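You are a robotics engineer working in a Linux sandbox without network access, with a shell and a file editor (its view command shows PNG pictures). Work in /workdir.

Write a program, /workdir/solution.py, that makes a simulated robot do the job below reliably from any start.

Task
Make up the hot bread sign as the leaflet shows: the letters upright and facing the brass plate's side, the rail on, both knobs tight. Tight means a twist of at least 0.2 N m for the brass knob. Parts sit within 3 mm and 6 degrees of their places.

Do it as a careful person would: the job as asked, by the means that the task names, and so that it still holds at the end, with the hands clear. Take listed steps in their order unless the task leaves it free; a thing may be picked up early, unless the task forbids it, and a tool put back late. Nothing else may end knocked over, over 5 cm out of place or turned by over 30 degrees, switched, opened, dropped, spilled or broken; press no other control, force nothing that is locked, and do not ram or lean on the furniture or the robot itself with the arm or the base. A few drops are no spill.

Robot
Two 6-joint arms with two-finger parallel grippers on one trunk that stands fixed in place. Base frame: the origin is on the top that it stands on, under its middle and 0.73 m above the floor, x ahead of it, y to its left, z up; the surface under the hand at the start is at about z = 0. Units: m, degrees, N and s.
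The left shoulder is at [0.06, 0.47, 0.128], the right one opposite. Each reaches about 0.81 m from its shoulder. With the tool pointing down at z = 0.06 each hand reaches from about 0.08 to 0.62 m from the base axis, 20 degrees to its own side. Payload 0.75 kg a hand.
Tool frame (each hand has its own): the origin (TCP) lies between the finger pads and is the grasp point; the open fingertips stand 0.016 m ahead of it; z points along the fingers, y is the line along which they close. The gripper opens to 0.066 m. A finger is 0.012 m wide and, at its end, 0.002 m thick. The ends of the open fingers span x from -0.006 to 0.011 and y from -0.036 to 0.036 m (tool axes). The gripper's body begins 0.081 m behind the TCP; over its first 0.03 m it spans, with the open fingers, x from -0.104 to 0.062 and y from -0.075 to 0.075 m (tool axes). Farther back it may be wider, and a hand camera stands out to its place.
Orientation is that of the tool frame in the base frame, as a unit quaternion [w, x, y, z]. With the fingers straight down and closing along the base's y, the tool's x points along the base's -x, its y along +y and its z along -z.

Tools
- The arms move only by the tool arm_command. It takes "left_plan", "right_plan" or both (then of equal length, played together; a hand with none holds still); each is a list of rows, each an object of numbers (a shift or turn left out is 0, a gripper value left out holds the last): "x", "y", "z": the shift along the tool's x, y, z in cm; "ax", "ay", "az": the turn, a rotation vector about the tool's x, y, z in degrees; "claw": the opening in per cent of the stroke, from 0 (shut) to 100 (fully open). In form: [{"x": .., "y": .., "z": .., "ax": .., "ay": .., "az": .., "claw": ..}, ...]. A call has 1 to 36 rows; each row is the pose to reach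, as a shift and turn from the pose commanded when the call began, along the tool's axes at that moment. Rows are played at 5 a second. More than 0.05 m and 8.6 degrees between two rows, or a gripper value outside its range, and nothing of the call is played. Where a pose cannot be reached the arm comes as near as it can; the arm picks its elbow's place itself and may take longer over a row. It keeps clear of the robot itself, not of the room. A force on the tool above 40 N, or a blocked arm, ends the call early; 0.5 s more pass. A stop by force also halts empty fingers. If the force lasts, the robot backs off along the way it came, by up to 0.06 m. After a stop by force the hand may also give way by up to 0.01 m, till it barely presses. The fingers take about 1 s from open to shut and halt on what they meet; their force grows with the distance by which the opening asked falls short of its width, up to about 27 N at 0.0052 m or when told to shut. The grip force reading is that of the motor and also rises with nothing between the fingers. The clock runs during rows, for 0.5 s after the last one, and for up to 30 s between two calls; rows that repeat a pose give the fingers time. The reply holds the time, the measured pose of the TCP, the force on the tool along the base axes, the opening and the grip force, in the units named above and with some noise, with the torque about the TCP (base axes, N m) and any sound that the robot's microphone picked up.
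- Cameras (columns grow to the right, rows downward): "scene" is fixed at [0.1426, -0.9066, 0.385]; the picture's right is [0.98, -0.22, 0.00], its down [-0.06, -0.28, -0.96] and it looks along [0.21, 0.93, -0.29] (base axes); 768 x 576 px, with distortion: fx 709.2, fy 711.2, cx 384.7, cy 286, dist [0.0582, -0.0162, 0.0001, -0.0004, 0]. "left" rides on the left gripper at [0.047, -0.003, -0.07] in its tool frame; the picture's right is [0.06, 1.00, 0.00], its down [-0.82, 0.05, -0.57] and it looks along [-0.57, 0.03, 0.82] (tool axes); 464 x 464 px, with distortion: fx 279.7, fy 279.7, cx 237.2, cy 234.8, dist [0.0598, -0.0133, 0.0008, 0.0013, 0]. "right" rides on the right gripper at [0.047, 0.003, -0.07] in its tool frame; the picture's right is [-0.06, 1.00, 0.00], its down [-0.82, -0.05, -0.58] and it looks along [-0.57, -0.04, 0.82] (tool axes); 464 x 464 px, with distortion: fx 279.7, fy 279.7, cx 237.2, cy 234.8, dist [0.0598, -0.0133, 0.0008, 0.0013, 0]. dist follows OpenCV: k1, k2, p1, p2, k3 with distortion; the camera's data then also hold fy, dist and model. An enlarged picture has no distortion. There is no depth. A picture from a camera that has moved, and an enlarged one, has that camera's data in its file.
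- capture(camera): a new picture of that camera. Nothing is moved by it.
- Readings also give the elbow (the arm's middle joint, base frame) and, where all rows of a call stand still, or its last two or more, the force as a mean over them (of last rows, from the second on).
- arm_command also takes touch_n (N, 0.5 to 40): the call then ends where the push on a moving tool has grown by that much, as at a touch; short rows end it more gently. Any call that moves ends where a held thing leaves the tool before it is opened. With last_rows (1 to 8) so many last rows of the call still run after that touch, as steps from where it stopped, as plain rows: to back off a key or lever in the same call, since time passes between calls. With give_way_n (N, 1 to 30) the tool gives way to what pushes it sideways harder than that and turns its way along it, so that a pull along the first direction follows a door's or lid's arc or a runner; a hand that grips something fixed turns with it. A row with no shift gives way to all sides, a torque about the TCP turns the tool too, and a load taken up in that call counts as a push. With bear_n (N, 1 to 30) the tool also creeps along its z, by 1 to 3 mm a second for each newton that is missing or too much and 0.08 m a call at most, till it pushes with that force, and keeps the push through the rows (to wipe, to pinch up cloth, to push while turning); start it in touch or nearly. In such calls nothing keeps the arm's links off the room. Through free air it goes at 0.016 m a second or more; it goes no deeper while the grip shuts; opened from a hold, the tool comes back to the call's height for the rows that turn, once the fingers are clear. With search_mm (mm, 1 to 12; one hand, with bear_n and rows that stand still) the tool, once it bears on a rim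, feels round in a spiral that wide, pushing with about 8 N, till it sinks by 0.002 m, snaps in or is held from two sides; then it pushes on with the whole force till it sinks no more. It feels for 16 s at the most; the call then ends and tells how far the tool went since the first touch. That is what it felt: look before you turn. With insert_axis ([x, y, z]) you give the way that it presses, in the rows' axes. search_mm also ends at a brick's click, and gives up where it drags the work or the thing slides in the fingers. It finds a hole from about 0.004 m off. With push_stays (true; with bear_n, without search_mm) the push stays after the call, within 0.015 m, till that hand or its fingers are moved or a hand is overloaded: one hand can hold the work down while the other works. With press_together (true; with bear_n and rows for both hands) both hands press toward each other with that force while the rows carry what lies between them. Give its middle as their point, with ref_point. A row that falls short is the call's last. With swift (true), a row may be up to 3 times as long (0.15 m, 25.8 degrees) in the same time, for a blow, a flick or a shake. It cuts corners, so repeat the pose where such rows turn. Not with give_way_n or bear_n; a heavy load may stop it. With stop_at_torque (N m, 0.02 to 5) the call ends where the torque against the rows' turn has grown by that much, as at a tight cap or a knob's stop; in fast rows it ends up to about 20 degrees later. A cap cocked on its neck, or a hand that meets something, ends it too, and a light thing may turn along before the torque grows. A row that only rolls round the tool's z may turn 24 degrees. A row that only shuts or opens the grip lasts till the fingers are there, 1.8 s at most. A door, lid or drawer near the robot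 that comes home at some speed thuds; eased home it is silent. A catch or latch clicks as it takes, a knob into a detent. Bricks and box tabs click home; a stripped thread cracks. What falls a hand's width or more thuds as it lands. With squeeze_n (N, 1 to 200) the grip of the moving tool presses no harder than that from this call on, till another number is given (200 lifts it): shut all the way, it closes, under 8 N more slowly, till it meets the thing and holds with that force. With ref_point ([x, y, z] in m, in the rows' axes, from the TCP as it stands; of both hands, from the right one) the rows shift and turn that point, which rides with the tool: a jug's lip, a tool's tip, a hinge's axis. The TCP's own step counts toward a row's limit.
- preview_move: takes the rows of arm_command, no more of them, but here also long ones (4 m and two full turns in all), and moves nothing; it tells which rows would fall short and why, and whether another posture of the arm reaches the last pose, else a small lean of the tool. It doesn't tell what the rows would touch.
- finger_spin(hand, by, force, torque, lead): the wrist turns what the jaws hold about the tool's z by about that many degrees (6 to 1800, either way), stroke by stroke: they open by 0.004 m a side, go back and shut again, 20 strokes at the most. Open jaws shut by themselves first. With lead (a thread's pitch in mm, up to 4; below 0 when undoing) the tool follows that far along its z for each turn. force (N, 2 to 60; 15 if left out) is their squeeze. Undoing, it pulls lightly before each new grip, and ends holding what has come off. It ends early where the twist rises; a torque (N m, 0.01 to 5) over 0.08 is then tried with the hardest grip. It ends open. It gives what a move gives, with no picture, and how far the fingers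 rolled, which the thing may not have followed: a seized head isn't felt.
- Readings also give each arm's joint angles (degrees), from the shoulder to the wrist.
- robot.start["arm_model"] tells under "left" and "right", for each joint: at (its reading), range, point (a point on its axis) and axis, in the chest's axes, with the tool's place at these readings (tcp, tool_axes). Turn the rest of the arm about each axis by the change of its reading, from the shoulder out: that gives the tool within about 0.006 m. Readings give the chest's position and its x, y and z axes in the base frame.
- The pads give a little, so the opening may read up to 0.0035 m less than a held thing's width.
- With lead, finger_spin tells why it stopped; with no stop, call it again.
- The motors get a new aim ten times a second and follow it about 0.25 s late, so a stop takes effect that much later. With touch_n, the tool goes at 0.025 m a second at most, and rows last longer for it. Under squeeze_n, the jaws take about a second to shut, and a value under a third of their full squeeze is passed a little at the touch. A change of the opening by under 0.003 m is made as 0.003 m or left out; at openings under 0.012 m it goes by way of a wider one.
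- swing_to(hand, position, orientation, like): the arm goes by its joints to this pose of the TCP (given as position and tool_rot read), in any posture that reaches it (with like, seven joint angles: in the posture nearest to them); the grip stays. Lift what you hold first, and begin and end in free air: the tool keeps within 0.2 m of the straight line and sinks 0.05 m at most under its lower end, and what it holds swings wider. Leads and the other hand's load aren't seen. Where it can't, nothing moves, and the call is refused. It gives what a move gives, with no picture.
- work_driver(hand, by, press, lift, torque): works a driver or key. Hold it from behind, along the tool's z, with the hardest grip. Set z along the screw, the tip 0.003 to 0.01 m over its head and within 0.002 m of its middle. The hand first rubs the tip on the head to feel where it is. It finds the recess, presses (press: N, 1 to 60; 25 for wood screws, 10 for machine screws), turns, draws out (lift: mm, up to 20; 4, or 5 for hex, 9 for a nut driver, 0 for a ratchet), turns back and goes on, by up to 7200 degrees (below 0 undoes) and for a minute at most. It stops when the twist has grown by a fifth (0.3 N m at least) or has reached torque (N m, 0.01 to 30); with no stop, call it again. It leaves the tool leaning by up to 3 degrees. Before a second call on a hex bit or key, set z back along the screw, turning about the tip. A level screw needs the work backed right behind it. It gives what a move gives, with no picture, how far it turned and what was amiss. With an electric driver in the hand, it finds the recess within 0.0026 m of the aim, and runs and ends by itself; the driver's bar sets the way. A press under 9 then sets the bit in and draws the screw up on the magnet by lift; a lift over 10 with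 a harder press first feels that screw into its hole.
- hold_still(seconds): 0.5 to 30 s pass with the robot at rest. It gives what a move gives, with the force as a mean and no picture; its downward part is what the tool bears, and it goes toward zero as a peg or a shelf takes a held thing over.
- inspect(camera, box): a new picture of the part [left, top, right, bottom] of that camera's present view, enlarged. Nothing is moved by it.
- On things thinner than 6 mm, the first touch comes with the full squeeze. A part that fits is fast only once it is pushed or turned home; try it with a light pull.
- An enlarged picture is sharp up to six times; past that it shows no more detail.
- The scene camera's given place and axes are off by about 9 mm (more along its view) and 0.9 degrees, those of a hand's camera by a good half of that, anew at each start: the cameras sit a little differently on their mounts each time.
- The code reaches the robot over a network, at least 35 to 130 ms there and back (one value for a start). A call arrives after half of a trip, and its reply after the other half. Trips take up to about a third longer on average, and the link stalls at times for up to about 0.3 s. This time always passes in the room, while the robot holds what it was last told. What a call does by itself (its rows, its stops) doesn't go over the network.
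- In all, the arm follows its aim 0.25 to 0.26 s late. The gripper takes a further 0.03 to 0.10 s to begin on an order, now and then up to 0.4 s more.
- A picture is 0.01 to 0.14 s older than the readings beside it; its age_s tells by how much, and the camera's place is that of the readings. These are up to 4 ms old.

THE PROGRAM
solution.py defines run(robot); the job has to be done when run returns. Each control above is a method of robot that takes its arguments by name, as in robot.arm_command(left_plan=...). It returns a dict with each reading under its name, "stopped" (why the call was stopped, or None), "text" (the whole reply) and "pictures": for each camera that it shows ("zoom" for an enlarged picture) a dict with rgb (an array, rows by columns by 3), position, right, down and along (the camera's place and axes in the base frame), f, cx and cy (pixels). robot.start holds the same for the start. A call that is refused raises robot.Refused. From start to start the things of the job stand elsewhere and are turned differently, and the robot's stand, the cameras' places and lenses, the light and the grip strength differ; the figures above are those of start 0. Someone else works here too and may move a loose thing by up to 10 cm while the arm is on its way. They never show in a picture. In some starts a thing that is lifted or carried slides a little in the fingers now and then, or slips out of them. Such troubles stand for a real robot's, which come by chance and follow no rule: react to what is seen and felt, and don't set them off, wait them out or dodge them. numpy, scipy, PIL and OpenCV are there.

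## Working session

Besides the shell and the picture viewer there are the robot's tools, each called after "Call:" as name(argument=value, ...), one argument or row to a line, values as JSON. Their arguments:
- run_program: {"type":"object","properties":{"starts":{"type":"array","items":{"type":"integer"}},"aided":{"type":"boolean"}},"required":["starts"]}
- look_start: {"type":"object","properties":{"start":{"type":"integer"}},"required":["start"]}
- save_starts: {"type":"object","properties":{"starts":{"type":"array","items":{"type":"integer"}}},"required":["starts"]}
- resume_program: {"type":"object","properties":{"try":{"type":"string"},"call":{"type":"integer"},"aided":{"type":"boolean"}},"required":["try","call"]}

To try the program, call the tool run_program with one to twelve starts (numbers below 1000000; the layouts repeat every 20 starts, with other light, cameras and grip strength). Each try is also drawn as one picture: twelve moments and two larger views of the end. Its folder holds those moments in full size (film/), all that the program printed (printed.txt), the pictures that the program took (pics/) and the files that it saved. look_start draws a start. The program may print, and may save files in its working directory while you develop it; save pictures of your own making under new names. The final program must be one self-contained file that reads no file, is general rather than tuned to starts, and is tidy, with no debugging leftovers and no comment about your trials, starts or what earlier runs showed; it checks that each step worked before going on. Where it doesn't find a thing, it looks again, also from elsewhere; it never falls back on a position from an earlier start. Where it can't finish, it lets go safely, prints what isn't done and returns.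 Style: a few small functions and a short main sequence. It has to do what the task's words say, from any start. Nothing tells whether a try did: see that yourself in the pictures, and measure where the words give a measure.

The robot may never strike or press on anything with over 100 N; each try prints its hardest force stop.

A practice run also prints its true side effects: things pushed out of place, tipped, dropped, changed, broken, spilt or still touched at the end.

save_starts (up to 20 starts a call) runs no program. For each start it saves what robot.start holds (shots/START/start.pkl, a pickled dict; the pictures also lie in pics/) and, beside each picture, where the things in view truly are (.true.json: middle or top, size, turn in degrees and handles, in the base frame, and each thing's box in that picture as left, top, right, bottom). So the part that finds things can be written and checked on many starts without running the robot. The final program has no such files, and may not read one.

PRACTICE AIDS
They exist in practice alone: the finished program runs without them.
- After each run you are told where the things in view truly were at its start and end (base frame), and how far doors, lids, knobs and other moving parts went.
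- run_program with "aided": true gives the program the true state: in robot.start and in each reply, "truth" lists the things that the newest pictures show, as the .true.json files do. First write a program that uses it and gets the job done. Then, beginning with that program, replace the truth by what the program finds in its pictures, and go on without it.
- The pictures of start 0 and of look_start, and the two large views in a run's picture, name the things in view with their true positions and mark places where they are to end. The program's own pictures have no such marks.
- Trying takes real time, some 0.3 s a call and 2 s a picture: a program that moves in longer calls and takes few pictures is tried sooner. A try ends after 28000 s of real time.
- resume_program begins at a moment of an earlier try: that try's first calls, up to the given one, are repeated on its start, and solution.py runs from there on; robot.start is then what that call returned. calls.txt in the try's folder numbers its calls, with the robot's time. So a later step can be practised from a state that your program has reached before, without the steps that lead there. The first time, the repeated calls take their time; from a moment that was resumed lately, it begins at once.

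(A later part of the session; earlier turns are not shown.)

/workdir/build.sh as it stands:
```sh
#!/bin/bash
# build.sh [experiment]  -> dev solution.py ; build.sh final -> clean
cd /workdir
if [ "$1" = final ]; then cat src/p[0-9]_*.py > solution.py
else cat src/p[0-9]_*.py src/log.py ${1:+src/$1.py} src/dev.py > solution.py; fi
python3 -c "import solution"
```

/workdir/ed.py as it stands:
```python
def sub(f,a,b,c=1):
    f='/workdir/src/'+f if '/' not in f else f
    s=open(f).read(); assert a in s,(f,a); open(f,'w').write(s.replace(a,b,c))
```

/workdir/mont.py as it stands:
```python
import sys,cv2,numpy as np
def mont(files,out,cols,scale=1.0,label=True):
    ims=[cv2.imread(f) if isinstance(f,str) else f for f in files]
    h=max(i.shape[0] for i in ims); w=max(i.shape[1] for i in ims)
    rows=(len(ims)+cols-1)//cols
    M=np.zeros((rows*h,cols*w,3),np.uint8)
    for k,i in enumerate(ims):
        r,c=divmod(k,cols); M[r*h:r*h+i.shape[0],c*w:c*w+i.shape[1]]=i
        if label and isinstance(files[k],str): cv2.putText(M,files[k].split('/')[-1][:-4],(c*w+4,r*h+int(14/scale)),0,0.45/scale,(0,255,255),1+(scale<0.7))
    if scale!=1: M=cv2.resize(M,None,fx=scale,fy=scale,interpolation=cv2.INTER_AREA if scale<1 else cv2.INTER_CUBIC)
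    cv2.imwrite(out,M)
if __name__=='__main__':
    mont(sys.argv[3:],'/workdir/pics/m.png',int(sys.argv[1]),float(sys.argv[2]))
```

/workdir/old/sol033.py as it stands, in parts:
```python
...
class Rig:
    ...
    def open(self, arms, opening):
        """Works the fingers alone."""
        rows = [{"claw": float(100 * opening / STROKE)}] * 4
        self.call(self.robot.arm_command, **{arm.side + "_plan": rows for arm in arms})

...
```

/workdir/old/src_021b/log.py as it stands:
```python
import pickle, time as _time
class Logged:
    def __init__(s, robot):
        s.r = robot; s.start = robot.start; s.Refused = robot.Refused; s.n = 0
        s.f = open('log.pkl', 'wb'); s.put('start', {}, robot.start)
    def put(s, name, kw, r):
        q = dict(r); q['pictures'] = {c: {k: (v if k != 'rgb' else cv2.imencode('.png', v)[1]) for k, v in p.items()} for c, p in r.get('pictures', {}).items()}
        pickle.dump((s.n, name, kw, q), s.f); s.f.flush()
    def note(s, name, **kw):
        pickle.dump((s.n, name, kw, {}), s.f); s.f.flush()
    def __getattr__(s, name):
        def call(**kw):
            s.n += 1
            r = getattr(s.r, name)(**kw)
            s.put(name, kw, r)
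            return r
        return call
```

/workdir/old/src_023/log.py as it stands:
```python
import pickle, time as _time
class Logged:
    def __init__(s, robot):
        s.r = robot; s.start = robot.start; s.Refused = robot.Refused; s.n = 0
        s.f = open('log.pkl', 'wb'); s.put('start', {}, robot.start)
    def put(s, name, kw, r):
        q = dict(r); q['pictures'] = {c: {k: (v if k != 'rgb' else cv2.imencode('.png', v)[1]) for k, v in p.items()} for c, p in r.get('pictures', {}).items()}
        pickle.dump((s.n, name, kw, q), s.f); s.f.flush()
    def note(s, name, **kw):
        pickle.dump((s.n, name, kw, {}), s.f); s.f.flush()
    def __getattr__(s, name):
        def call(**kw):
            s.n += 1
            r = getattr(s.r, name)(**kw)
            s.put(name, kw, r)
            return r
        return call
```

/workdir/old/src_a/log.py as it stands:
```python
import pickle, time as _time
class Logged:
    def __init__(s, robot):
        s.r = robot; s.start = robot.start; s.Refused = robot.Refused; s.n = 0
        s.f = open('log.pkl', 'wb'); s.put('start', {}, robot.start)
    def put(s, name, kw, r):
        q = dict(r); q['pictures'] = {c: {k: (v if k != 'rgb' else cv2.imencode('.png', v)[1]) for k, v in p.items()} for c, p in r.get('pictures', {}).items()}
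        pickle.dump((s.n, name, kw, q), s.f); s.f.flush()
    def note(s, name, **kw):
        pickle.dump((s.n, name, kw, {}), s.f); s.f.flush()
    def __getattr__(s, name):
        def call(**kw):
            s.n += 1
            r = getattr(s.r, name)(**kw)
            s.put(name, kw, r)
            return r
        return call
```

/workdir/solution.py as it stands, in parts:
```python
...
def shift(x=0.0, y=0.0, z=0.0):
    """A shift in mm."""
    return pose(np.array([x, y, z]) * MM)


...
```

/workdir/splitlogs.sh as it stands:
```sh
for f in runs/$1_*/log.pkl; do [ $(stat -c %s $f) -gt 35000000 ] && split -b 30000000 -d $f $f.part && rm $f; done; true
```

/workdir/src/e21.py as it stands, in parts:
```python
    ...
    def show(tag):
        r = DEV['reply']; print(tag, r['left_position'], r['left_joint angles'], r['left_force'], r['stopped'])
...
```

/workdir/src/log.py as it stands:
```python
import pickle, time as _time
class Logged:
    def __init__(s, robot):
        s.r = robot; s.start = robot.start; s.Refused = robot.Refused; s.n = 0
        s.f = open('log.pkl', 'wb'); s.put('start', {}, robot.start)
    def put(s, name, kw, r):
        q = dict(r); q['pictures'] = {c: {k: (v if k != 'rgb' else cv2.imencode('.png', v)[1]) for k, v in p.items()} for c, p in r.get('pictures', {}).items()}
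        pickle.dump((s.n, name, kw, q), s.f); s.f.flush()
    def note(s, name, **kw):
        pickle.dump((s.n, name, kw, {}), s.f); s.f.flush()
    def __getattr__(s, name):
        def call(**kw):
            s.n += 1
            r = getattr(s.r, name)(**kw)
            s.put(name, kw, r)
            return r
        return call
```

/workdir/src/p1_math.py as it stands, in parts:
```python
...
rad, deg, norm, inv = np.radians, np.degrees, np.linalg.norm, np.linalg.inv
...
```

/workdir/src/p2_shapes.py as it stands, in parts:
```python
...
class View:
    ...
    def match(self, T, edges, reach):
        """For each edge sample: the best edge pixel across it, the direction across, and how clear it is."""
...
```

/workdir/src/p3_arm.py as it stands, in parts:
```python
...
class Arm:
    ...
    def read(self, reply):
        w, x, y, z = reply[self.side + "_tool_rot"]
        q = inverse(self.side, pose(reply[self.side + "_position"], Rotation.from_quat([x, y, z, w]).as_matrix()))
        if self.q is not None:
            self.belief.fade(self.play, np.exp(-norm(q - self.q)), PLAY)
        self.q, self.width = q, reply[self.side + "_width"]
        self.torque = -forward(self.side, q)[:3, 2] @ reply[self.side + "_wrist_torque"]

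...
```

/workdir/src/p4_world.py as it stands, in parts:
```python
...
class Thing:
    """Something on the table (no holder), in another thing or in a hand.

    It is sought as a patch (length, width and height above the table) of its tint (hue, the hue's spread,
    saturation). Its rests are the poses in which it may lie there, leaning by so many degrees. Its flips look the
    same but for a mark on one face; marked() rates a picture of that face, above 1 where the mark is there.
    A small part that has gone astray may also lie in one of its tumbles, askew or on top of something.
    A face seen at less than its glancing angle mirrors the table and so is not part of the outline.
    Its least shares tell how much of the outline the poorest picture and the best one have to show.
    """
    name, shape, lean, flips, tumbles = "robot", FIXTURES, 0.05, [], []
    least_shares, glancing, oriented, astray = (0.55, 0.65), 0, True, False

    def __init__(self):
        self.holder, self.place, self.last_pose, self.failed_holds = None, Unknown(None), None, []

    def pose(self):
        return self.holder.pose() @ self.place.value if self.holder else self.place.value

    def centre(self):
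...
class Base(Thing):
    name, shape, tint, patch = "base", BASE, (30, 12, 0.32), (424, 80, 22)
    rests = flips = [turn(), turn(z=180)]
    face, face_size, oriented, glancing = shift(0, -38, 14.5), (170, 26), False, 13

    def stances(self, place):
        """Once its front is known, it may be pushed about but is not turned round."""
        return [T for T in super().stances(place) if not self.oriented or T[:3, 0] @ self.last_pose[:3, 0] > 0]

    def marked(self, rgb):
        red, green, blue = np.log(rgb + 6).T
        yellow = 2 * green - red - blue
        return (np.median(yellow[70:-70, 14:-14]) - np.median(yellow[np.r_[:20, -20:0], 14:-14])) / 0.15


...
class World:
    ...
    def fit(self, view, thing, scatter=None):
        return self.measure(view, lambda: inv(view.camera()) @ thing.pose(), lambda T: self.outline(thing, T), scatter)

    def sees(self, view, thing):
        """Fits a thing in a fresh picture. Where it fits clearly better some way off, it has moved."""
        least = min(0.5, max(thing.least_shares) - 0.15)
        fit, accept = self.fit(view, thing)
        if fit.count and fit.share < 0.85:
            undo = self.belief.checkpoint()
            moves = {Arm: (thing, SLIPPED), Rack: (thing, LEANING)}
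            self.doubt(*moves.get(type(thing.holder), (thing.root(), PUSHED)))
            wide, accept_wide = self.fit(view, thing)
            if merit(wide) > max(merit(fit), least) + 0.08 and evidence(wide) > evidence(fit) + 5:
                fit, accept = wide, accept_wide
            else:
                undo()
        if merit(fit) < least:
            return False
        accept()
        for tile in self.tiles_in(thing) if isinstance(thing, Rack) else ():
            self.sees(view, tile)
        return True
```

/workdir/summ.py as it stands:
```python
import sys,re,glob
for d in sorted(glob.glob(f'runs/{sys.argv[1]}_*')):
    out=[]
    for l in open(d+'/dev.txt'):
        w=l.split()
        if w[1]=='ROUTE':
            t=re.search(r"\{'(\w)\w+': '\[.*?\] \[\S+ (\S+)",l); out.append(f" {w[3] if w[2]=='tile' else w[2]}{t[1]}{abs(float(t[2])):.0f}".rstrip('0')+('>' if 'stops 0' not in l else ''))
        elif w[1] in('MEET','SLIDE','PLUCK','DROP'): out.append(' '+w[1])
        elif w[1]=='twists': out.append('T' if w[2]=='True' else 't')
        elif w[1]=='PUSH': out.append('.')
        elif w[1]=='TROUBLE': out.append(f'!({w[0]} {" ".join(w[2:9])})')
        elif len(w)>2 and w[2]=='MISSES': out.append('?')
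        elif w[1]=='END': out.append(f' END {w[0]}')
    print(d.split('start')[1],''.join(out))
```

View /workdir/pics/m.png

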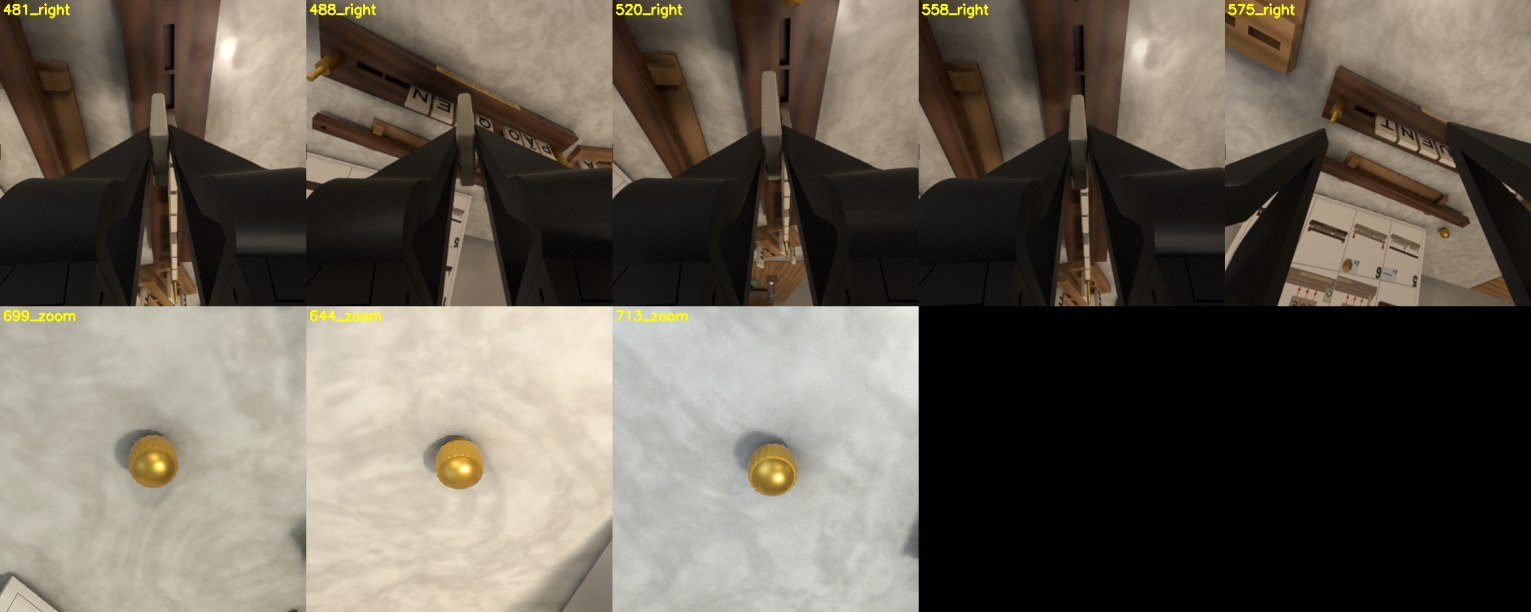

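```bash
cd /workdir && ./build.sh
```

```text
(no output)
```

Call:
run_program(
  starts=[1200,1202],
)

```text
start 1200: the program ran to its end; ended at 1262 s after 1010 calls; force stops 0; side effects: none; picture: runs/066_start1200/film.png
truly, at the start (base frame, m): sign base middle [0.291, 0.0, 0.048], turned -84.0 degrees; letter e tile middle [0.231, 0.373, 0.035], turned -67.0 degrees; letter q tile middle [0.249, 0.33, 0.035], turned -67.0 degrees; letter t tile middle [0.286, 0.396, 0.055], turned -67.0 degrees; letter n tile middle [0.304, 0.354, 0.055], turned -67.0 degrees; letter u tile middle [0.227, -0.301, 0.035], turned -85.0 degrees; letter p tile middle [0.23, -0.347, 0.035], turned -85.0 degrees; letter o tile middle [0.286, -0.296, 0.055], turned -85.0 degrees; letter e tile middle [0.29, -0.342, 0.055], turned -85.0 degrees; accented letter a tile middle [0.294, -0.388, 0.055], turned -85.0 degrees; sign rail middle [0.438, -0.004, 0.026], turned -89.0 degrees; brass knob middle [0.512, 0.215, 0.013], turned -165.0 degrees; brass knob middle [0.52, -0.388, 0.013], turned -123.0 degrees; letter r tile middle [0.234, -0.393, 0.035], turned -85.0 degrees; letter block middle [0.261, -0.345, 0.018], turned -85.0 degrees; letter f tile middle [0.322, 0.311, 0.055], turned -67.0 degrees
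truly, at the end (base frame, m): sign base middle [0.291, 0.0, 0.048], turned -85.0 degrees; letter e tile middle [0.305, -0.154, 0.045], turned -85.0 degrees; letter q tile middle [0.288, 0.025, 0.045], turned -85.0 degrees; letter t tile middle [0.302, -0.118, 0.045], turned -85.0 degrees; letter n tile middle [0.298, -0.083, 0.045], turned -84.0 degrees; letter u tile middle [0.291, -0.011, 0.045], turned -84.0 degrees; letter p tile middle [0.275, 0.155, 0.045], turned -84.0 degrees; letter o tile middle [0.283, 0.082, 0.045], turned -85.0 degrees; letter e tile middle [0.294, -0.047, 0.045], turned -85.0 degrees; accented letter a tile middle [0.279, 0.119, 0.045], turned -84.0 degrees; sign rail middle [0.291, 0.0, 0.078], turned -85.0 degrees; brass knob middle [0.273, 0.191, 0.098], turned 157.0 degrees; brass knob middle [0.309, -0.191, 0.099], turned -133.0 degrees; letter r tile middle [0.236, -0.393, 0.035], turned -85.0 degrees; letter f tile middle [0.322, 0.311, 0.055], turned -67.0 degrees; letter block middle [0.262, -0.345, 0.018], turned -85.0 degrees

start 1202: the program ran to its end; ended at 1338 s after 1012 calls; force stops 0; side effects: none; picture: runs/066_start1202/film.png
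truly, at the start (base frame, m): sign base middle [0.25, 0.021, 0.048], turned 73.0 degrees; letter e tile middle [0.307, 0.442, 0.035], turned -79.0 degrees; letter q tile middle [0.316, 0.397, 0.035], turned -79.0 degrees; letter t tile middle [0.366, 0.453, 0.055], turned -79.0 degrees; letter n tile middle [0.375, 0.408, 0.055], turned -79.0 degrees; letter u tile middle [0.376, -0.314, 0.035], turned -53.0 degrees; letter p tile middle [0.403, -0.351, 0.035], turned -53.0 degrees; letter o tile middle [0.424, -0.279, 0.055], turned -53.0 degrees; letter e tile middle [0.451, -0.316, 0.055], turned -53.0 degrees; accented letter a tile middle [0.479, -0.353, 0.055], turned -53.0 degrees; sign rail middle [0.417, 0.07, 0.026], turned -88.0 degrees; brass knob middle [0.185, -0.422, 0.013], turned 96.0 degrees; letter r tile middle [0.431, -0.388, 0.035], turned -53.0 degrees; letter block middle [0.428, -0.333, 0.018], turned -53.0 degrees; letter block middle [0.346, 0.402, 0.018], turned -79.0 degrees; letter f tile middle [0.383, 0.363, 0.055], turned -79.0 degrees
truly, at the end (base frame, m): sign base middle [0.249, 0.022, 0.048], turned 74.0 degrees; letter e tile middle [0.263, 0.067, 0.045], turned 74.0 degrees; letter q tile middle [0.243, -0.002, 0.045], turned 74.0 degrees; letter t tile middle [0.283, 0.136, 0.045], turned 74.0 degrees; letter n tile middle [0.273, 0.102, 0.045], turned 74.0 degrees; letter u tile middle [0.253, 0.033, 0.045], turned 74.0 degrees; letter p tile middle [0.206, -0.127, 0.045], turned 74.0 degrees; letter o tile middle [0.226, -0.057, 0.045], turned 74.0 degrees; letter e tile middle [0.294, 0.17, 0.045], turned 74.0 degrees; accented letter a tile middle [0.216, -0.092, 0.045], turned 74.0 degrees; sign rail middle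 [0.249, 0.021, 0.078], turned -106.0 degrees; brass knob middle [0.303, 0.206, 0.098], turned 131.0 degrees; brass knob middle [0.195, -0.162, 0.098], turned -52.0 degrees; letter f tile middle [0.384, 0.363, 0.055], turned -79.0 degrees; letter a tile middle [0.325, 0.352, 0.035], turned -79.0 degrees; letter block middle [0.347, 0.403, 0.018], turned -79.0 degrees
Setback: the rail is no longer where it was
Setback: the knob is no longer where it was
```

```bash
cd /workdir && cp old/final065.py solution.py && bash splitlogs.sh 066 >/dev/null 2>&1; python3 summ.py 066; grep -n "base" runs/066_start1200/dev.txt | grep "sees\|MISS" | awk '{print $1,$2,$3,$5,$6}' | tr '\n' ';' | cut -c1-3500; echo; grep -n -B6 -A8 "TROUBLE" runs/066_start1202/dev.txt | cut -c1-200
```

```text
1200  Pr>?. Pl.. Ãr>??. Ãl.. Or22??.. Ql?.. Ur??.. Er.. Nl22.. Tl>????. Tr.. El>??. Er... raill.. knobr..tttttttTT knobl..ttttttttTttT END 1010
1202  Pr?.. Ãr????... Or??... Ql?.. Ur12?.. El????.. Nl.. Tl????.. Er>?. El.. raill..?!(477 the rail is no longer where it) knobr2>.. knobr?!(544 the knob is no longer where it) knobl>. knobr..tttttttTT knobl..tttttttT END 1012
3:13 r sees 0.99/344 d[-4.9;4:19 l sees 0.96/462 d[2.8;5:22 l sees 0.97/505 d[2.3;6:25 l sees 0.85/290 d[1.1;7:30 r sees 0.98/532 d[-0.9;8:33 r sees 0.96/540 d[-1.;9:36 r sees 0.95/273 d[-0.8;75:119 r sees 0.96/106 d[-0.3;78:121 r sees 0.85/60 0.89/60;90:146 l sees 0.95/346 d[-0.1;91:147 l sees 0.94/345 d[-0.1;94:150 l sees 0.96/300 d[0.;100:161 l sees 0.98/292 d[0.1;118:179 r sees 0.97/103 d[-0.1;121:181 r sees 0.85/60 d[-0.4;133:206 l sees 0.96/298 d[0.3;134:207 l sees 0.92/305 d[0.;137:210 l sees 0.96/297 d[-0.4;143:220 l sees 0.96/373 d[-0.;158:237 r sees 0.96/87 d[-0.3;159:238 r sees 0.91/120 d[-0.;162:241 r sees 0.86/142 d[0.1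;168:254 l sees 0.97/464 d[0.2;187:271 l sees 0.95/203 d[0.4;188:272 l sees 0.90/201 d[-0.;191:274 l sees 0.95/199 d[0.4;197:283 l sees 0.96/580 d[-0.2;210:302 r sees 0.93/283 d[-0.3;211:303 r sees 0.92/285 d[0.;214:306 r sees 0.92/298 d[0.1;220:316 r sees 0.95/537 d[-0.;231:332 r sees 0.94/353 d[-0.;232:333 r sees 0.94/353 d[-0.;235:336 r sees 0.92/332 d[-0.1;241:349 r sees 0.97/486 d[0.1;258:366 l sees 0.95/86 d[0.1;259:367 l sees 0.92/87 d[0.1;262:370 l sees 0.86/110 d[0.1;268:386 r sees 0.97/435 d[0.4;284:404 l sees 0.99/65 d[-0.3;287:406 l sees 1.00/18 d[0.;299:430 r sees 0.96/400 d[0.;300:431 r sees 0.96/400 d[0.1;303:434 r sees 0.93/314 d[-0.1;309:447 r sees 0.98/397 d[-0.;323:469 l sees 0.99/63 d[-0.1;326:471 l sees 0.67/18 0.95/20;338:496 r sees 0.76/518 0.85/508;339:497 r sees 0.83/477 0.87/473;342:499 r sees 0.81/341 0.93/344;346:507 r sees 0.82/504 0.82/512;349:509 r sees 0.85/372 0.92/375;355:520 r sees 0.96/349 d[-3.5;365:539 l sees 1.00/141 d[-0.3;366:540 r sees 0.98/141 d[-0.1;367:541 l sees 0.99/141 d[-0.1;368:542 r sees 0.36/155 0.99/142;370:544 l sees 0.98/141 d[0.2;371:545 r sees 1.00/144 d[-0.;383:574 r sees 0.91/63 d[-0.;384:575 r sees 0.90/63 d[0.;387:577 r sees 0.89/57 d[0.;431:784 l sees 0.87/62 d[-0.2;432:785 l sees 0.87/62 d[0.1;435:788 l sees 0.86/62 d[0.4;

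335-471 settle 5 [array([-0.24, -0.08, 0.26]), array([-0.98, -0.25, 0.06])]
336-472 PUSH [(array([0.12, 0.18, -0.96]), [2.4, -3.5, 5.4]), (array([-0.55, -0.02, -0.81]), [1.3, 1.2, 6.0])]
337-473 PUSH [(array([-0.21, -0.37, 1.56]), [4.1, -3.6, 14.3]), (array([-1.25, -0.36, 1.92]), [1.0, 1.6, 16.6])]
338-473 let go at [-0.2 -0.2 69.5] [0. -0. -0.1] [(0.0256, [4.1, -3.6, 14.3]), (0.0256, [1.0, 1.6, 16.6])]
339-476 l sees rail 0.86/198 d[-0.4 -0.2 -0.1] [0. -0.2 0. ] -> [-0. -0. 70.] [0. -0.1 0. ]
340-477 r MISSES rail 0.43/189 0.47/189 -> [-0. -0. 70.] [0. -0.1 0. ]
341:477 TROUBLE the rail is no longer where it was
342-485 r sees base 0.90/341 d[-0. -0. -0.6] [0.1 0.1 0. ] -> [250.5 20.1 0. ] [-0. 0. 73.1]
343-485 SIDE rail 90 True ['0.96/156']
344-488 r sees base 0.86/391 d[0. 0.1 -0.1] [0.1 0. -0. ] -> [250.5 20.1 0. ] [-0. 0. 73.1]
345-488 SIDE base 90 True ['0.87/391']
346-515 ROUTE knob from [184.6 -423. -0. ] [-0. -0. 4.3] stops 1 to [150. 0. 0.] [0. 0. -150.] {'right': '[2.3 0.6 20.6] [-180. -20. -165.]'} 12.8
347-518 r sees knob 1.00/48 d[-0. -0.3 0.2] [-0. 0. -0.1] -> [184.6 -423. -0. ] [-0. -0. 4.2]
348-520 r sees knob 1.00/48 d[0.1 -0. -0.7] [-0. 0. 0.5] -> [184.6 -423. -0. ] [-0. -0. 4.7]
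349-522 settle 2 [array([0.44, -0.59, 0.92])]
--
359-535 PUSH [(array([-1.72, -2.11, 2.49]), [-1.9, 4.2, 12.3])]
360-535 let go at [-45.7 90.8 -1.6] [-0.6 0.6 137.1] [(0.0244, [-1.9, 4.2, 12.3])]
361-538 r sees knob 0.98/48 d[-1.6 -1.8 -0.9] [0. -0. -0.] -> [150.2 1.8 -0. ] [0. -0. -150.]
362-538 ROUTE knob from [150.2 1.8 -0. ] [0. -0. -150.] stops 0 to [194.9 -164. 91.1] [0. 0. -166.8] {'right': '[-2.6 1.5 18. ] [180. 0. -30.]'} 0.1
363-542 r sees knob 1.00/62 d[-1.1 0.5 -0.2] [0.1 0.1 -0. ] -> [150.4 1.9 -0. ] [0. 0. -150.]
364-544 r MISSES knob 0.00/74 0.11/60 -> [150.4 1.9 -0. ] [0. 0. -150.]
365:544 TROUBLE the knob is no longer where it was
366-551 r sees base 0.90/391 d[-0. 0.3 -0.4] [0.2 0. -0. ] -> [250.7 19.7 0.1] [-0. 0. 73.2]
367-551 SIDE base 90 True ['0.91/391']
368-556 recognise knob 1 True 0.86/90 [164. 96. 0.] [0. 0. 0.]
369-561 recognise knob 2 True 0.86/98 1.00/85 [166.4 95. -3.9] [-1.7 -7.5 55.3]
370-564 l sees base 0.93/491 d[0.9 0. -0.1] [-0.2 -0.1 -0.1] -> [250.6 19.8 0.1] [-0. 0. 73.1]
371-570 r sees base 0.80/282 0.81/282 d[-0.5 0.4 -0.6] [-0.1 0.1 -0. ] -> [250.5 19.8 0.1] [-0. 0. 73.1]
372-576 l sees base 0.93/422 d[-0.1 -0.9 -0.2] [-0.2 0. 0. ] -> [250.6 19.8 0.1] [-0. 0. 73.1]
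373-577 recognise knob 3 True 0.93/85 0.90/92 0.78/84 [164.4 95.1 0.5] [-1. 1.4 53. ]
```

```bash
cd /workdir && export OMP_NUM_THREADS=1 OPENBLAS_NUM_THREADS=1 && sed -n 334,370p runs/066_start1200/dev.txt | cut -c1-200; ls runs/066_start1200 | head -5; python3 mont.py 3 0.55 runs/066_start1200/f496.jpg runs/066_start1200/f507.jpg runs/066_start1202/f477.jpg
```

```text
483 r sees tile 0.91/98 d[0.5 0.8 -0. ] [0. -0.3 0. ] -> [180.2 -0.1 -0. ] [-0.2 -0.5 -90.3]
485 r sees tile 0.98/98 d[-0.3 -0.4 -0.5] [0.2 0.3 0.2] -> [180.1 -0.1 -0.1] [-0.2 -0.3 -90.2]
487 settle 2 [array([0.24, 0.2 , 0.15])]
491 r sees tile 0.91/79 d[-1. -0. 0.4] [-0.5 0.3 -0. ] -> [-1.3 0. 50.4] [179.5 -0.3 0. ]
496 r sees base 0.76/518 0.85/508 d[-3.8 -0.5 1.6] [0.1 0.1 0.7] -> [289.2 -5.7 0.1] [0. -0. -83.8]
497 r sees base 0.83/477 0.87/473 d[-0. 0.1 0. ] [0. 0. 0.] -> [289.3 -5.7 0.1] [0. -0. -83.8]
497 r sees tile 0.95/78 d[0.2 -0.1 0.1] [-0.1 -0.5 0. ] -> [-1. 0.1 50.3] [179.4 0.2 -0. ]
498 settle 1 [array([-0.46, -0.53, -0.02])]
499 r sees base 0.81/341 0.93/344 d[-1.4 -0.6 0.2] [0. 0. -0.] -> [288.9 -4.9 0.1] [0. 0. -83.8]
499 r sees tile 0.87/67 d[0.5 -0. 0. ] [-0.1 -0.5 -0.1] -> [-0.6 0.1 50.3] [179.3 0.7 0.1]
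502 settle 3 [array([0.31, 0.23, -0.33])]
503 PUSH [(array([-0.75, 0.26, 3.93]), [0.8, -1.4, 14.6])]
507 r sees base 0.82/504 0.82/512 d[-0.4 0.4 0.2] [0. 0.1 0. ] -> [289. -4.7 0.1] [0. 0. -83.8]
507 r sees tile 0.98/77 d[0.4 -0.1 0.1] [-0.2 -0.6 -0.1] -> [-0.2 0.2 50.2] [179.1 1.3 0.2]
508 settle 1 [array([-0.3 , 0.5 , 0.93])]
509 r sees base 0.85/372 0.92/375 d[-1.8 -0.4 -0.1] [0.1 -0.1 0. ] -> [288.7 -3.6 0.1] [0. 0. -83.8]
509 r sees tile 0.94/63 d[0.4 -0.2 0.1] [-0.3 -0.4 -0. ] -> [0.3 0.4 50.1] [178.8 1.7 0.2]
511 settle 2 [array([0.06, 0.28, 0.51])]
512 PUSH [(array([-1.5 , 1.05, 3.34]), [4.0, 4.3, 15.1])]
514 PUSH [(array([-2.06, 0.42, 1.15]), [0.4, 5.6, 9.9])]
514 let go at [152.8 0.5 15.1] [0.1 0.3 0.2] [(0.008, [0.4, 5.6, 9.9])]
520 r sees base 0.96/349 d[-3.5 -0.3 0.2] [0.1 0.2 0.4] -> [288.7 -2.4 0.1] [0. 0. -83.6]
520 SIDE tile 90 True ['1.00/64']
520 ROUTE rail from [435.6 -1.2 18. ] [-0. -0. 92.1] stops 0 to [288.6 -2.4 70.1] [-0. -0. 96.4] {'left': '[152. -0. 18.5] [180. 0. -0.]', 'right': '[-152. 0. 18.5] [180. 0. 180.]'} 0.0
525 l sees rail 0.83/252 0.83/252 d[-1. 0.9 -0.3] [0. -0.1 -0.1] -> [435.4 -1.6 18. ] [-0. -0. 92.1]
528 r sees rail 0.84/252 0.84/252 d[0.2 0. -0.2] [0. 0. -0.1] -> [435.3 -1.6 18. ] [-0. -0. 92.]
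530 l sees rail 0.87/188 d[-0.1 0.2 -0.1] [-0. -0. 0.] -> [435.2 -1.6 18. ] [-0. -0. 92.]
531 r sees rail 0.91/206 d[0.1 0.6 0. ] [-0. 0.1 -0. ] -> [435.1 -1.6 18. ] [-0. -0. 92.]
532 settle 1 [array([-0.13, -0.87, 0.2 ]), array([0.76, 0.25, 0.5 ])]
536 l sees rail 0.98/120 d[0.6 0.3 0.7] [0. -0. -0.1] -> [-151.4 -0.3 18.7] [-180. 0. 0.1]
537 r sees rail 0.96/139 d[0.4 -0.5 0.1] [0. 0. -0.2] -> [-151.8 -0.5 18.7] [-180. -0. -179.8]
539 l sees base 1.00/141 d[-0.3 -0.1 -0.1] [-0. 0.1 0. ] -> [288.8 -2.2 0.1] [0. 0. -83.6]
540 r sees base 0.98/141 d[-0.1 -0.1 -0.1] [-0. -0. 0.] -> [288.8 -2.1 0.1] [0. 0. -83.6]
541 l sees base 0.99/141 d[-0.1 0.1 0. ] [-0. 0. 0.] -> [288.9 -2. 0.1] [0. 0. -83.6]
542 r sees base 0.36/155 0.99/142 d[-2.2 -0.1 -0. ] [-0. -0. -0.] -> [288.5 0.1 0.1] [0. 0. -83.6]
543 settle 1 [array([-0.09, -0.27, -0.57]), array([-0.59, 0.45, -0.74])]
544 l sees base 0.98/141 d[0.2 -0.2 0.3] [0. -0. 0.] -> [288.4 0. 0.1] [0. 0. -83.5]
calls.txt
dev.txt
f005.jpg
f010.jpg
f013.jpg
```

View /workdir/pics/m.png

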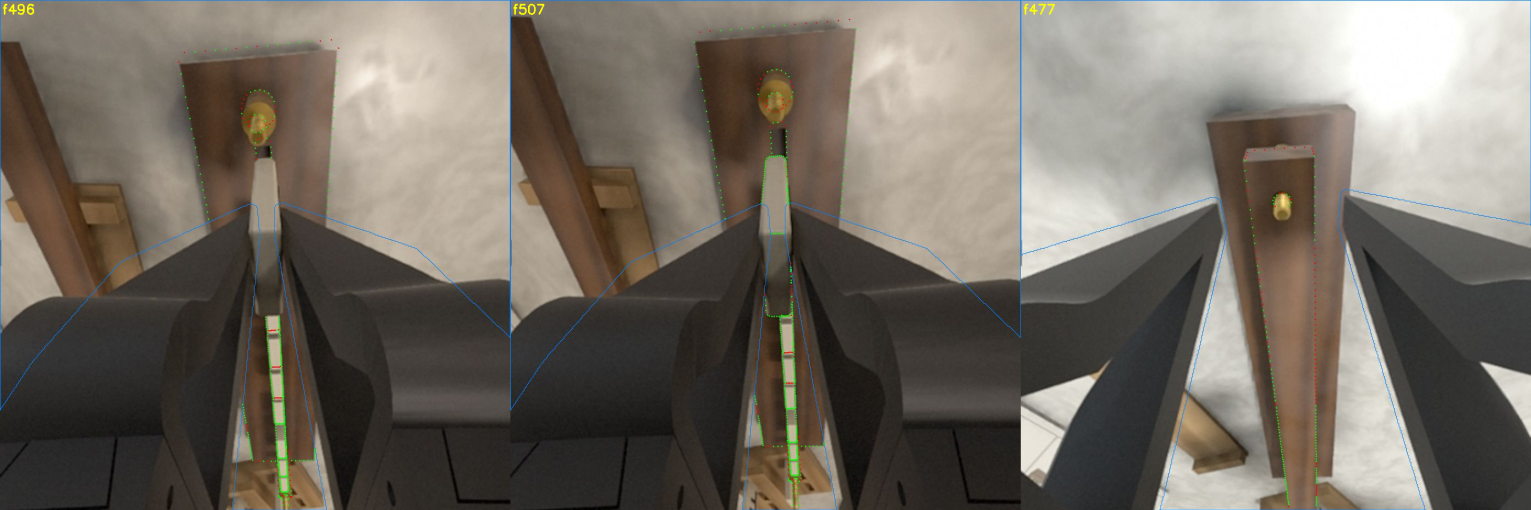

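```bash
cd /workdir && cat > t_jump.py <<'EOF'
import glob,re,sys,numpy as np
n=0
for f in sorted(glob.glob(sys.argv[1])):
    last=None; J=[]; n+=1
    for l in open(f):
        m=re.match(r'(\d+) (\w) (sees|MISSES) base (.*?) (d\[.*)?-> \[(.*?)\] \[(.*?)\]',l)
        if not m: continue
        p=np.array(m[6].split(),float)[:2]; a=np.radians(float(m[7].split()[2]))
        if m[3]=='MISSES' and not m[4].startswith('0.00/0'): J.append(f'{m[1]}MISS({m[4]})')
        elif last is not None and int(m[1])>100:
            d=(p-last)@(np.cos(a),np.sin(a))
            if abs(d)>2.5: J.append(f'{m[1]}:{d:.1f}({m[4]})')
        last=p
    J=[j for j in J if 'MISS' not in j or max(map(int,re.findall(r'/(\d+)',j)))>60]
    if J: print(f.split('/')[-2],*J)
print(n)
EOF
python3 t_jump.py 'runs/0[456]*/dev.txt' | cut -c1-250 | tail -50; sed -n '/^class View/,$p' src/p2_shapes.py; grep -n "def merit" -A14 src/p*.py
```

```text
045_start219 946MISS(0.50/110 0.55/109)
045_start246 877:-3.4(0.57/221 0.69/213)
045_start286 838:-4.5(0.47/70 0.95/68)
046_start266 533MISS(0.50/112 0.66/93)
046_start304 801MISS(0.50/342 0.50/341) 1030:-6.4(0.74/422 0.74/424)
046_start310 871MISS(0.50/68 0.58/69)
046_start316 464MISS(0.50/80 0.53/107) 600MISS(0.50/95 0.54/95)
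046_start331 634:-2.9(0.82/61 0.80/61)
049_start152 861MISS(0.49/111 0.53/109) 872MISS(0.31/130 0.34/130)
049_start304 472MISS(0.50/70 0.56/70)
049_start401 446MISS(0.47/94 0.60/112)
049_start402 491:4.0(0.68/29 0.97/19)
050_start414 466:3.8(0.53/17 0.83/19)
051_start444 724:-5.2(0.96/90)
061_start777777 304:2.8(0.73/85 0.85/85)
064_start826 124MISS(0.41/84 0.46/85)
066_start1200 471:8.1(0.67/18 0.95/20)
80
class View:
    """One picture of a hand camera."""

    def __init__(self, picture):
        self.rgb = picture["rgb"].astype(np.float32)
        self.focal = np.array([picture["f"], picture.get("fy", picture["f"])])
        self.centre = np.array([picture["cx"], picture["cy"]])
        self.dist = picture.get("dist", np.zeros(5))
        axes = np.array([picture["right"], picture["down"], picture["along"]]).T
        self.reading = pose(picture["position"], Rotation.from_matrix(axes).as_matrix())
        self.clear = np.ones(self.rgb.shape[:2], np.uint8)

    def project(self, T, points):
        P = apply(T, points)
        x, y = (P[:, :2] / np.maximum(P[:, 2:], 1e-4)).T
        r = np.minimum(x * x + y * y, 2.0)
        k1, k2, p1, p2, k3 = self.dist
        g = 1 + r * (k1 + r * (k2 + r * k3)) + 2 * (p1 * y.clip(-2, 2) + p2 * x.clip(-2, 2))
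        return (np.c_[x * g + p2 * r, y * g + p1 * r] * self.focal + self.centre).clip(-9000, 9000)

    def blank(self, image, T, corners):
        """Zeroes the pixels that a convex body covers, with a margin."""
        ahead = corners[apply(T, corners)[:, 2] > 0.005]
        if len(ahead):
            outline = cv2.convexHull(self.project(T, ahead).astype(np.int32))
            cv2.fillConvexPoly(image, outline, 0)
            cv2.polylines(image, [outline], True, 0, 6)

    def shows(self, pixels):
        last = np.array(self.clear.shape[::-1]) - 1
        u, v = pixels.clip(0, last).round().astype(int).T
        return (pixels > 3).all(1) & (pixels < last - 3).all(1) & (self.clear[v, u] > 0)

    def colours(self, pixels):
        return cv2.remap(self.rgb, pixels.astype(np.float32), None, cv2.INTER_LINEAR, borderMode=cv2.BORDER_REPLICATE)

    def tints(self):
        """Hue and saturation of each pixel, with the marble top as white."""
        logs = np.log(cv2.GaussianBlur(self.rgb, (0, 0), 1) + 6)
        near = logs[:len(logs) // 3].reshape(-1, 3)
        red, green, blue = np.moveaxis(logs - np.median(near[near[:, 1] >= np.median(near[:, 1])], 0), 2, 0)
        return deg(np.arctan2(green - blue, red - green)), np.hypot(green - blue, red - green) + 1e-6

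    def match(self, T, edges, reach):
        """For each edge sample: the best edge pixel across it, the direction across, and how clear it is."""
        pixels = self.project(T, edges[:, POINT])
        along, out = (self.project(T, edges[:, POINT] + 1e-4 * edges[:, k]) - pixels for k in (TANGENT, OUTWARD))
        along /= norm(along, axis=1, keepdims=True) + 1e-12
        across = along[:, ::-1] * (-1, 1)
        across[(across * out).sum(1) < 0] *= -1
        steps = np.arange(-reach - 2, reach + 2.1, 0.5)
        line = pixels[:, None] + steps[:, None] * across[:, None]
        rgb = sum(self.colours(line + k * along[:, None]) for k in (-1, 0, 1)) / 3
        v = rgb @ edges[:, TONE].reshape(-1, 2, 3).transpose(0, 2, 1)
        rise = (v[:, 3:-1] + v[:, 4:] - v[:, 1:-3] - v[:, :-4]).max(2) / 3
        before, at, after = rise[:, :-2], rise[:, 1:-1], rise[:, 2:]
        strength = np.minimum(at / (rgb[:, 3:-3].mean(2) + 12), 0.25) * ((at >= before) & (at > after))
        best = np.arange(len(edges)), (strength * np.exp(-0.5 * (steps[3:-3] / reach) ** 2)).argmax(1)
        fine = 0.25 * (after - before)[best] / np.maximum((2 * at - before - after)[best], 1e-6)
        offset = steps[3:-3][best[1]] + fine.clip(-0.5, 0.5)
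        return pixels + offset[:, None] * across, across, ((strength[best] - 0.02) / 0.06).clip(0, 1)

    def fit(self, edges, prior, cov, x, reaches):
        """Pulls the pose twist(x) @ prior onto the picture."""
        stiffness = inv(cov)
        for reach in reaches:
            seen = edges[self.shows(self.project(twist(x) @ prior, edges[:, POINT]))]
            if len(seen) < 10:
                return NO_FIT
            hits, across, clarity = self.match(twist(x) @ prior, seen, reach)

            def gaps(y):
                return ((self.project(twist(y) @ prior, seen[:, POINT]) - hits) * across).sum(1)

            r, step = gaps(x), np.zeros(6)
            J = np.array([(gaps(x + d) - r) / 1e-5 for d in np.eye(6) * 1e-5]).T
            for softness in (1, 0.5, 0.3, 0.25):
                weight = 0.5 * clarity / (1 + ((r + J @ step) / max(softness * reach, 1.0)) ** 2) ** 2
                information = (J.T * weight) @ J
                step = -np.linalg.solve(information + stiffness, J.T @ (weight * r) + stiffness @ x)
            x = x + step
        expected = apply(prior, seen[:, POINT])
        found = clarity * (np.abs(r + J @ step) < np.maximum(1.2, ROUGH * self.focal[0] / expected[:, 2]))
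        crosswise = np.abs(seen[:, TANGENT][:, 0]) < 0.7
        share = min(found.mean(), found[crosswise].mean() + 0.25 if crosswise.sum() > 9 else 1)
        moved = norm(apply(twist(x), expected) - expected, axis=1).mean()
        return Fit(share - 0.002 * x @ stiffness @ x, len(seen), moved, x, information)

    def search(self, outline, prior, cov, scatter):
        """Fits an outline, a function of the pose, from as many guesses as their scatter calls for."""
        edges = outline(prior)
        pixels = self.project(prior, edges[:, POINT])
        seen = self.shows(pixels)
        if seen.sum() < 10:
            return NO_FIT
        guesses = np.random.default_rng(0).normal(size=(120, 6)) @ np.linalg.cholesky(scatter).T
        guesses[0] = 0
        blur = np.mean([norm(self.project(twist(x) @ prior, edges[seen, POINT]) - pixels[seen], axis=1)
                        for x in guesses[1:9]])

        def trial(x, reaches, stride=1 + seen.sum() // 200):
            return self.fit(outline(twist(x) @ prior)[::stride], prior, cov, x, reaches)

        best = max((trial(x, (10, 6, 3) if blur > 3 else (5, 3)) for x in guesses[:1 + int(blur**2 / 4)]), key=evidence)
        for reach in (32, 20, 12) if blur > 6 else ():
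            best = max(best, trial(best.x, (reach, reach, 10, 6, 3)), key=evidence)
        return trial(best.x, (4, 3, 2), stride=1)
src/p2_shapes.py:171:def merit(fit):
src/p2_shapes.py-172-    """The farther a fit lies from what was expected, the better it has to be."""
src/p2_shapes.py-173-    return fit.share - min(0.2, 20 * fit.moved)
src/p2_shapes.py-174-
src/p2_shapes.py-175-
src/p2_shapes.py-176-class View:
src/p2_shapes.py-177-    """One picture of a hand camera."""
src/p2_shapes.py-178-
src/p2_shapes.py-179-    def __init__(self, picture):
src/p2_shapes.py-180-        self.rgb = picture["rgb"].astype(np.float32)
src/p2_shapes.py-181-        self.focal = np.array([picture["f"], picture.get("fy", picture["f"])])
src/p2_shapes.py-182-        self.centre = np.array([picture["cx"], picture["cy"]])
src/p2_shapes.py-183-        self.dist = picture.get("dist", np.zeros(5))
src/p2_shapes.py-184-        axes = np.array([picture["right"], picture["down"], picture["along"]]).T
src/p2_shapes.py-185-        self.reading = pose(picture["position"], Rotation.from_matrix(axes).as_matrix())
```

```bash
cd /workdir && grep -n "def evidence" -A4 src/p2_shapes.py; python3 - <<'EOF'
import glob,re,numpy as np
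R=[]
for f in sorted(glob.glob('runs/0[456]*/dev.txt')):
    L=open(f).read().split('\n'); last=None
    for i,l in enumerate(L):
        m=re.match(r'(\d+) (\w) (sees|MISSES) (base|rail|letter rack) (.*?) (d\[.*)?-> \[(.*?)\] \[(.*?)\]',l)
        if not m: continue
        F=[(float(a),int(b)) for a,b in re.findall(r'([-\d.]+)/(\d+)',m[5])]
        p=np.array(m[7].split(),float)[:2]
        if m[4]=='base':
            if len(F)>1 and F[0][1]<56 and last is not None and np.linalg.norm(p-last)>0.8: print(f.split('/')[1],m[1],m[3],F,(p-last).round(1), '|', L[i+1][:30], '|', L[i+2][:20])
            last=p
        R.append((m[4],F[0][1] if F else 0))
for k in ('base','rail','letter rack'):
    c=np.array([n for a,n in R if a==k]); print(k,np.histogram(c,[0,1,20,30,40,50,60,80,120,1000])[0])
EOF
```

```text
167:def evidence(fit, chance=0.3):
168-    return (fit.share - chance) * fit.count
169-
170-
171-def merit(fit):
049_start228 570 sees [(0.82, 45), (0.84, 46)] [1.2 0.1] | 570 r sees knob 0.95/45 d[0. - | 575 settle 5 [array(
049_start401 759 sees [(0.77, 42), (0.82, 41)] [-0.7 -0.7] | 759 l sees knob 0.98/49 d[-0.  | 760 settle 1 [array(
049_start402 491 sees [(0.68, 29), (0.97, 19)] [1.1 3.8] | 491 r sees knob 0.89/46 d[0. - | 492 settle 1 [array(
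050_start414 466 sees [(0.53, 17), (0.83, 19)] [-0.2 -3.8] | 466 l sees tile 0.98/82 d[0. - | 468 settle 2 [array(
050_start418 757 sees [(0.51, 22), (0.9, 24)] [-3.4 -0.3] | 757 l sees knob 0.85/41 d[-0.  | 758 settle 1 [array(
051_start426 220 sees [(0.77, 46), (0.74, 49)] [-1.2 -0.1] | 220 r sees tile 0.85/65 d[0.1  | 221 settle 1 [array(
051_start426 282 sees [(0.56, 12), (1.0, 13)] [-2.5  0. ] | 282 r sees tile 0.99/70 d[0. - | 283 settle 1 [array(
066_start1200 471 sees [(0.67, 18), (0.95, 20)] [ 1.3 -8. ] | 471 l sees tile 1.00/78 d[0.1  | 472 settle 1 [array(
base [  69   95   39   48  111  188  401  437 3712]
rail [  0   0   0   0   0   3   0  69 648]
letter rack [240  37 166  94 134  81 704   2   0]
```

```bash
cd /workdir && python3 - <<'EOF'
from ed import sub
sub('p4_world.py','''    Its least shares tell how much of the outline the poorest picture and the best one have to show.
''','''    Its least shares tell how much of the outline the poorest picture and the best one have to show.
    A mere glimpse, so many samples of the outline, is too little to tell that it has moved.
''')
sub('p4_world.py','least_shares, glancing, oriented, astray = (0.55, 0.65), 0, True, False','least_shares, glancing, glimpse, oriented, astray = (0.55, 0.65), 0, 0, True, False')
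sub('p4_world.py','face, face_size, oriented, glancing = shift(0, -38, 14.5), (170, 26), False, 13','face, face_size, oriented, glancing, glimpse = shift(0, -38, 14.5), (170, 26), False, 13, 35')
sub('p4_world.py','if fit.count and fit.share < 0.85:','if fit.count > thing.glimpse and fit.share < 0.85:')
EOF
./build.sh final && cp solution.py old/final067.py && diff old/final065.py solution.py; awk 'length>120' solution.py | wc -l
```

```text
740a741
>     A mere glimpse, so many samples of the outline, is too little to tell that it has moved.
743c744
<     least_shares, glancing, oriented, astray = (0.55, 0.65), 0, True, False
---
>     least_shares, glancing, glimpse, oriented, astray = (0.55, 0.65), 0, 0, True, False
771c772
<     face, face_size, oriented, glancing = shift(0, -38, 14.5), (170, 26), False, 13
---
>     face, face_size, oriented, glancing, glimpse = shift(0, -38, 14.5), (170, 26), False, 13, 35
981c982
<         if fit.count and fit.share < 0.85:
---
>         if fit.count > thing.glimpse and fit.share < 0.85:
0
```

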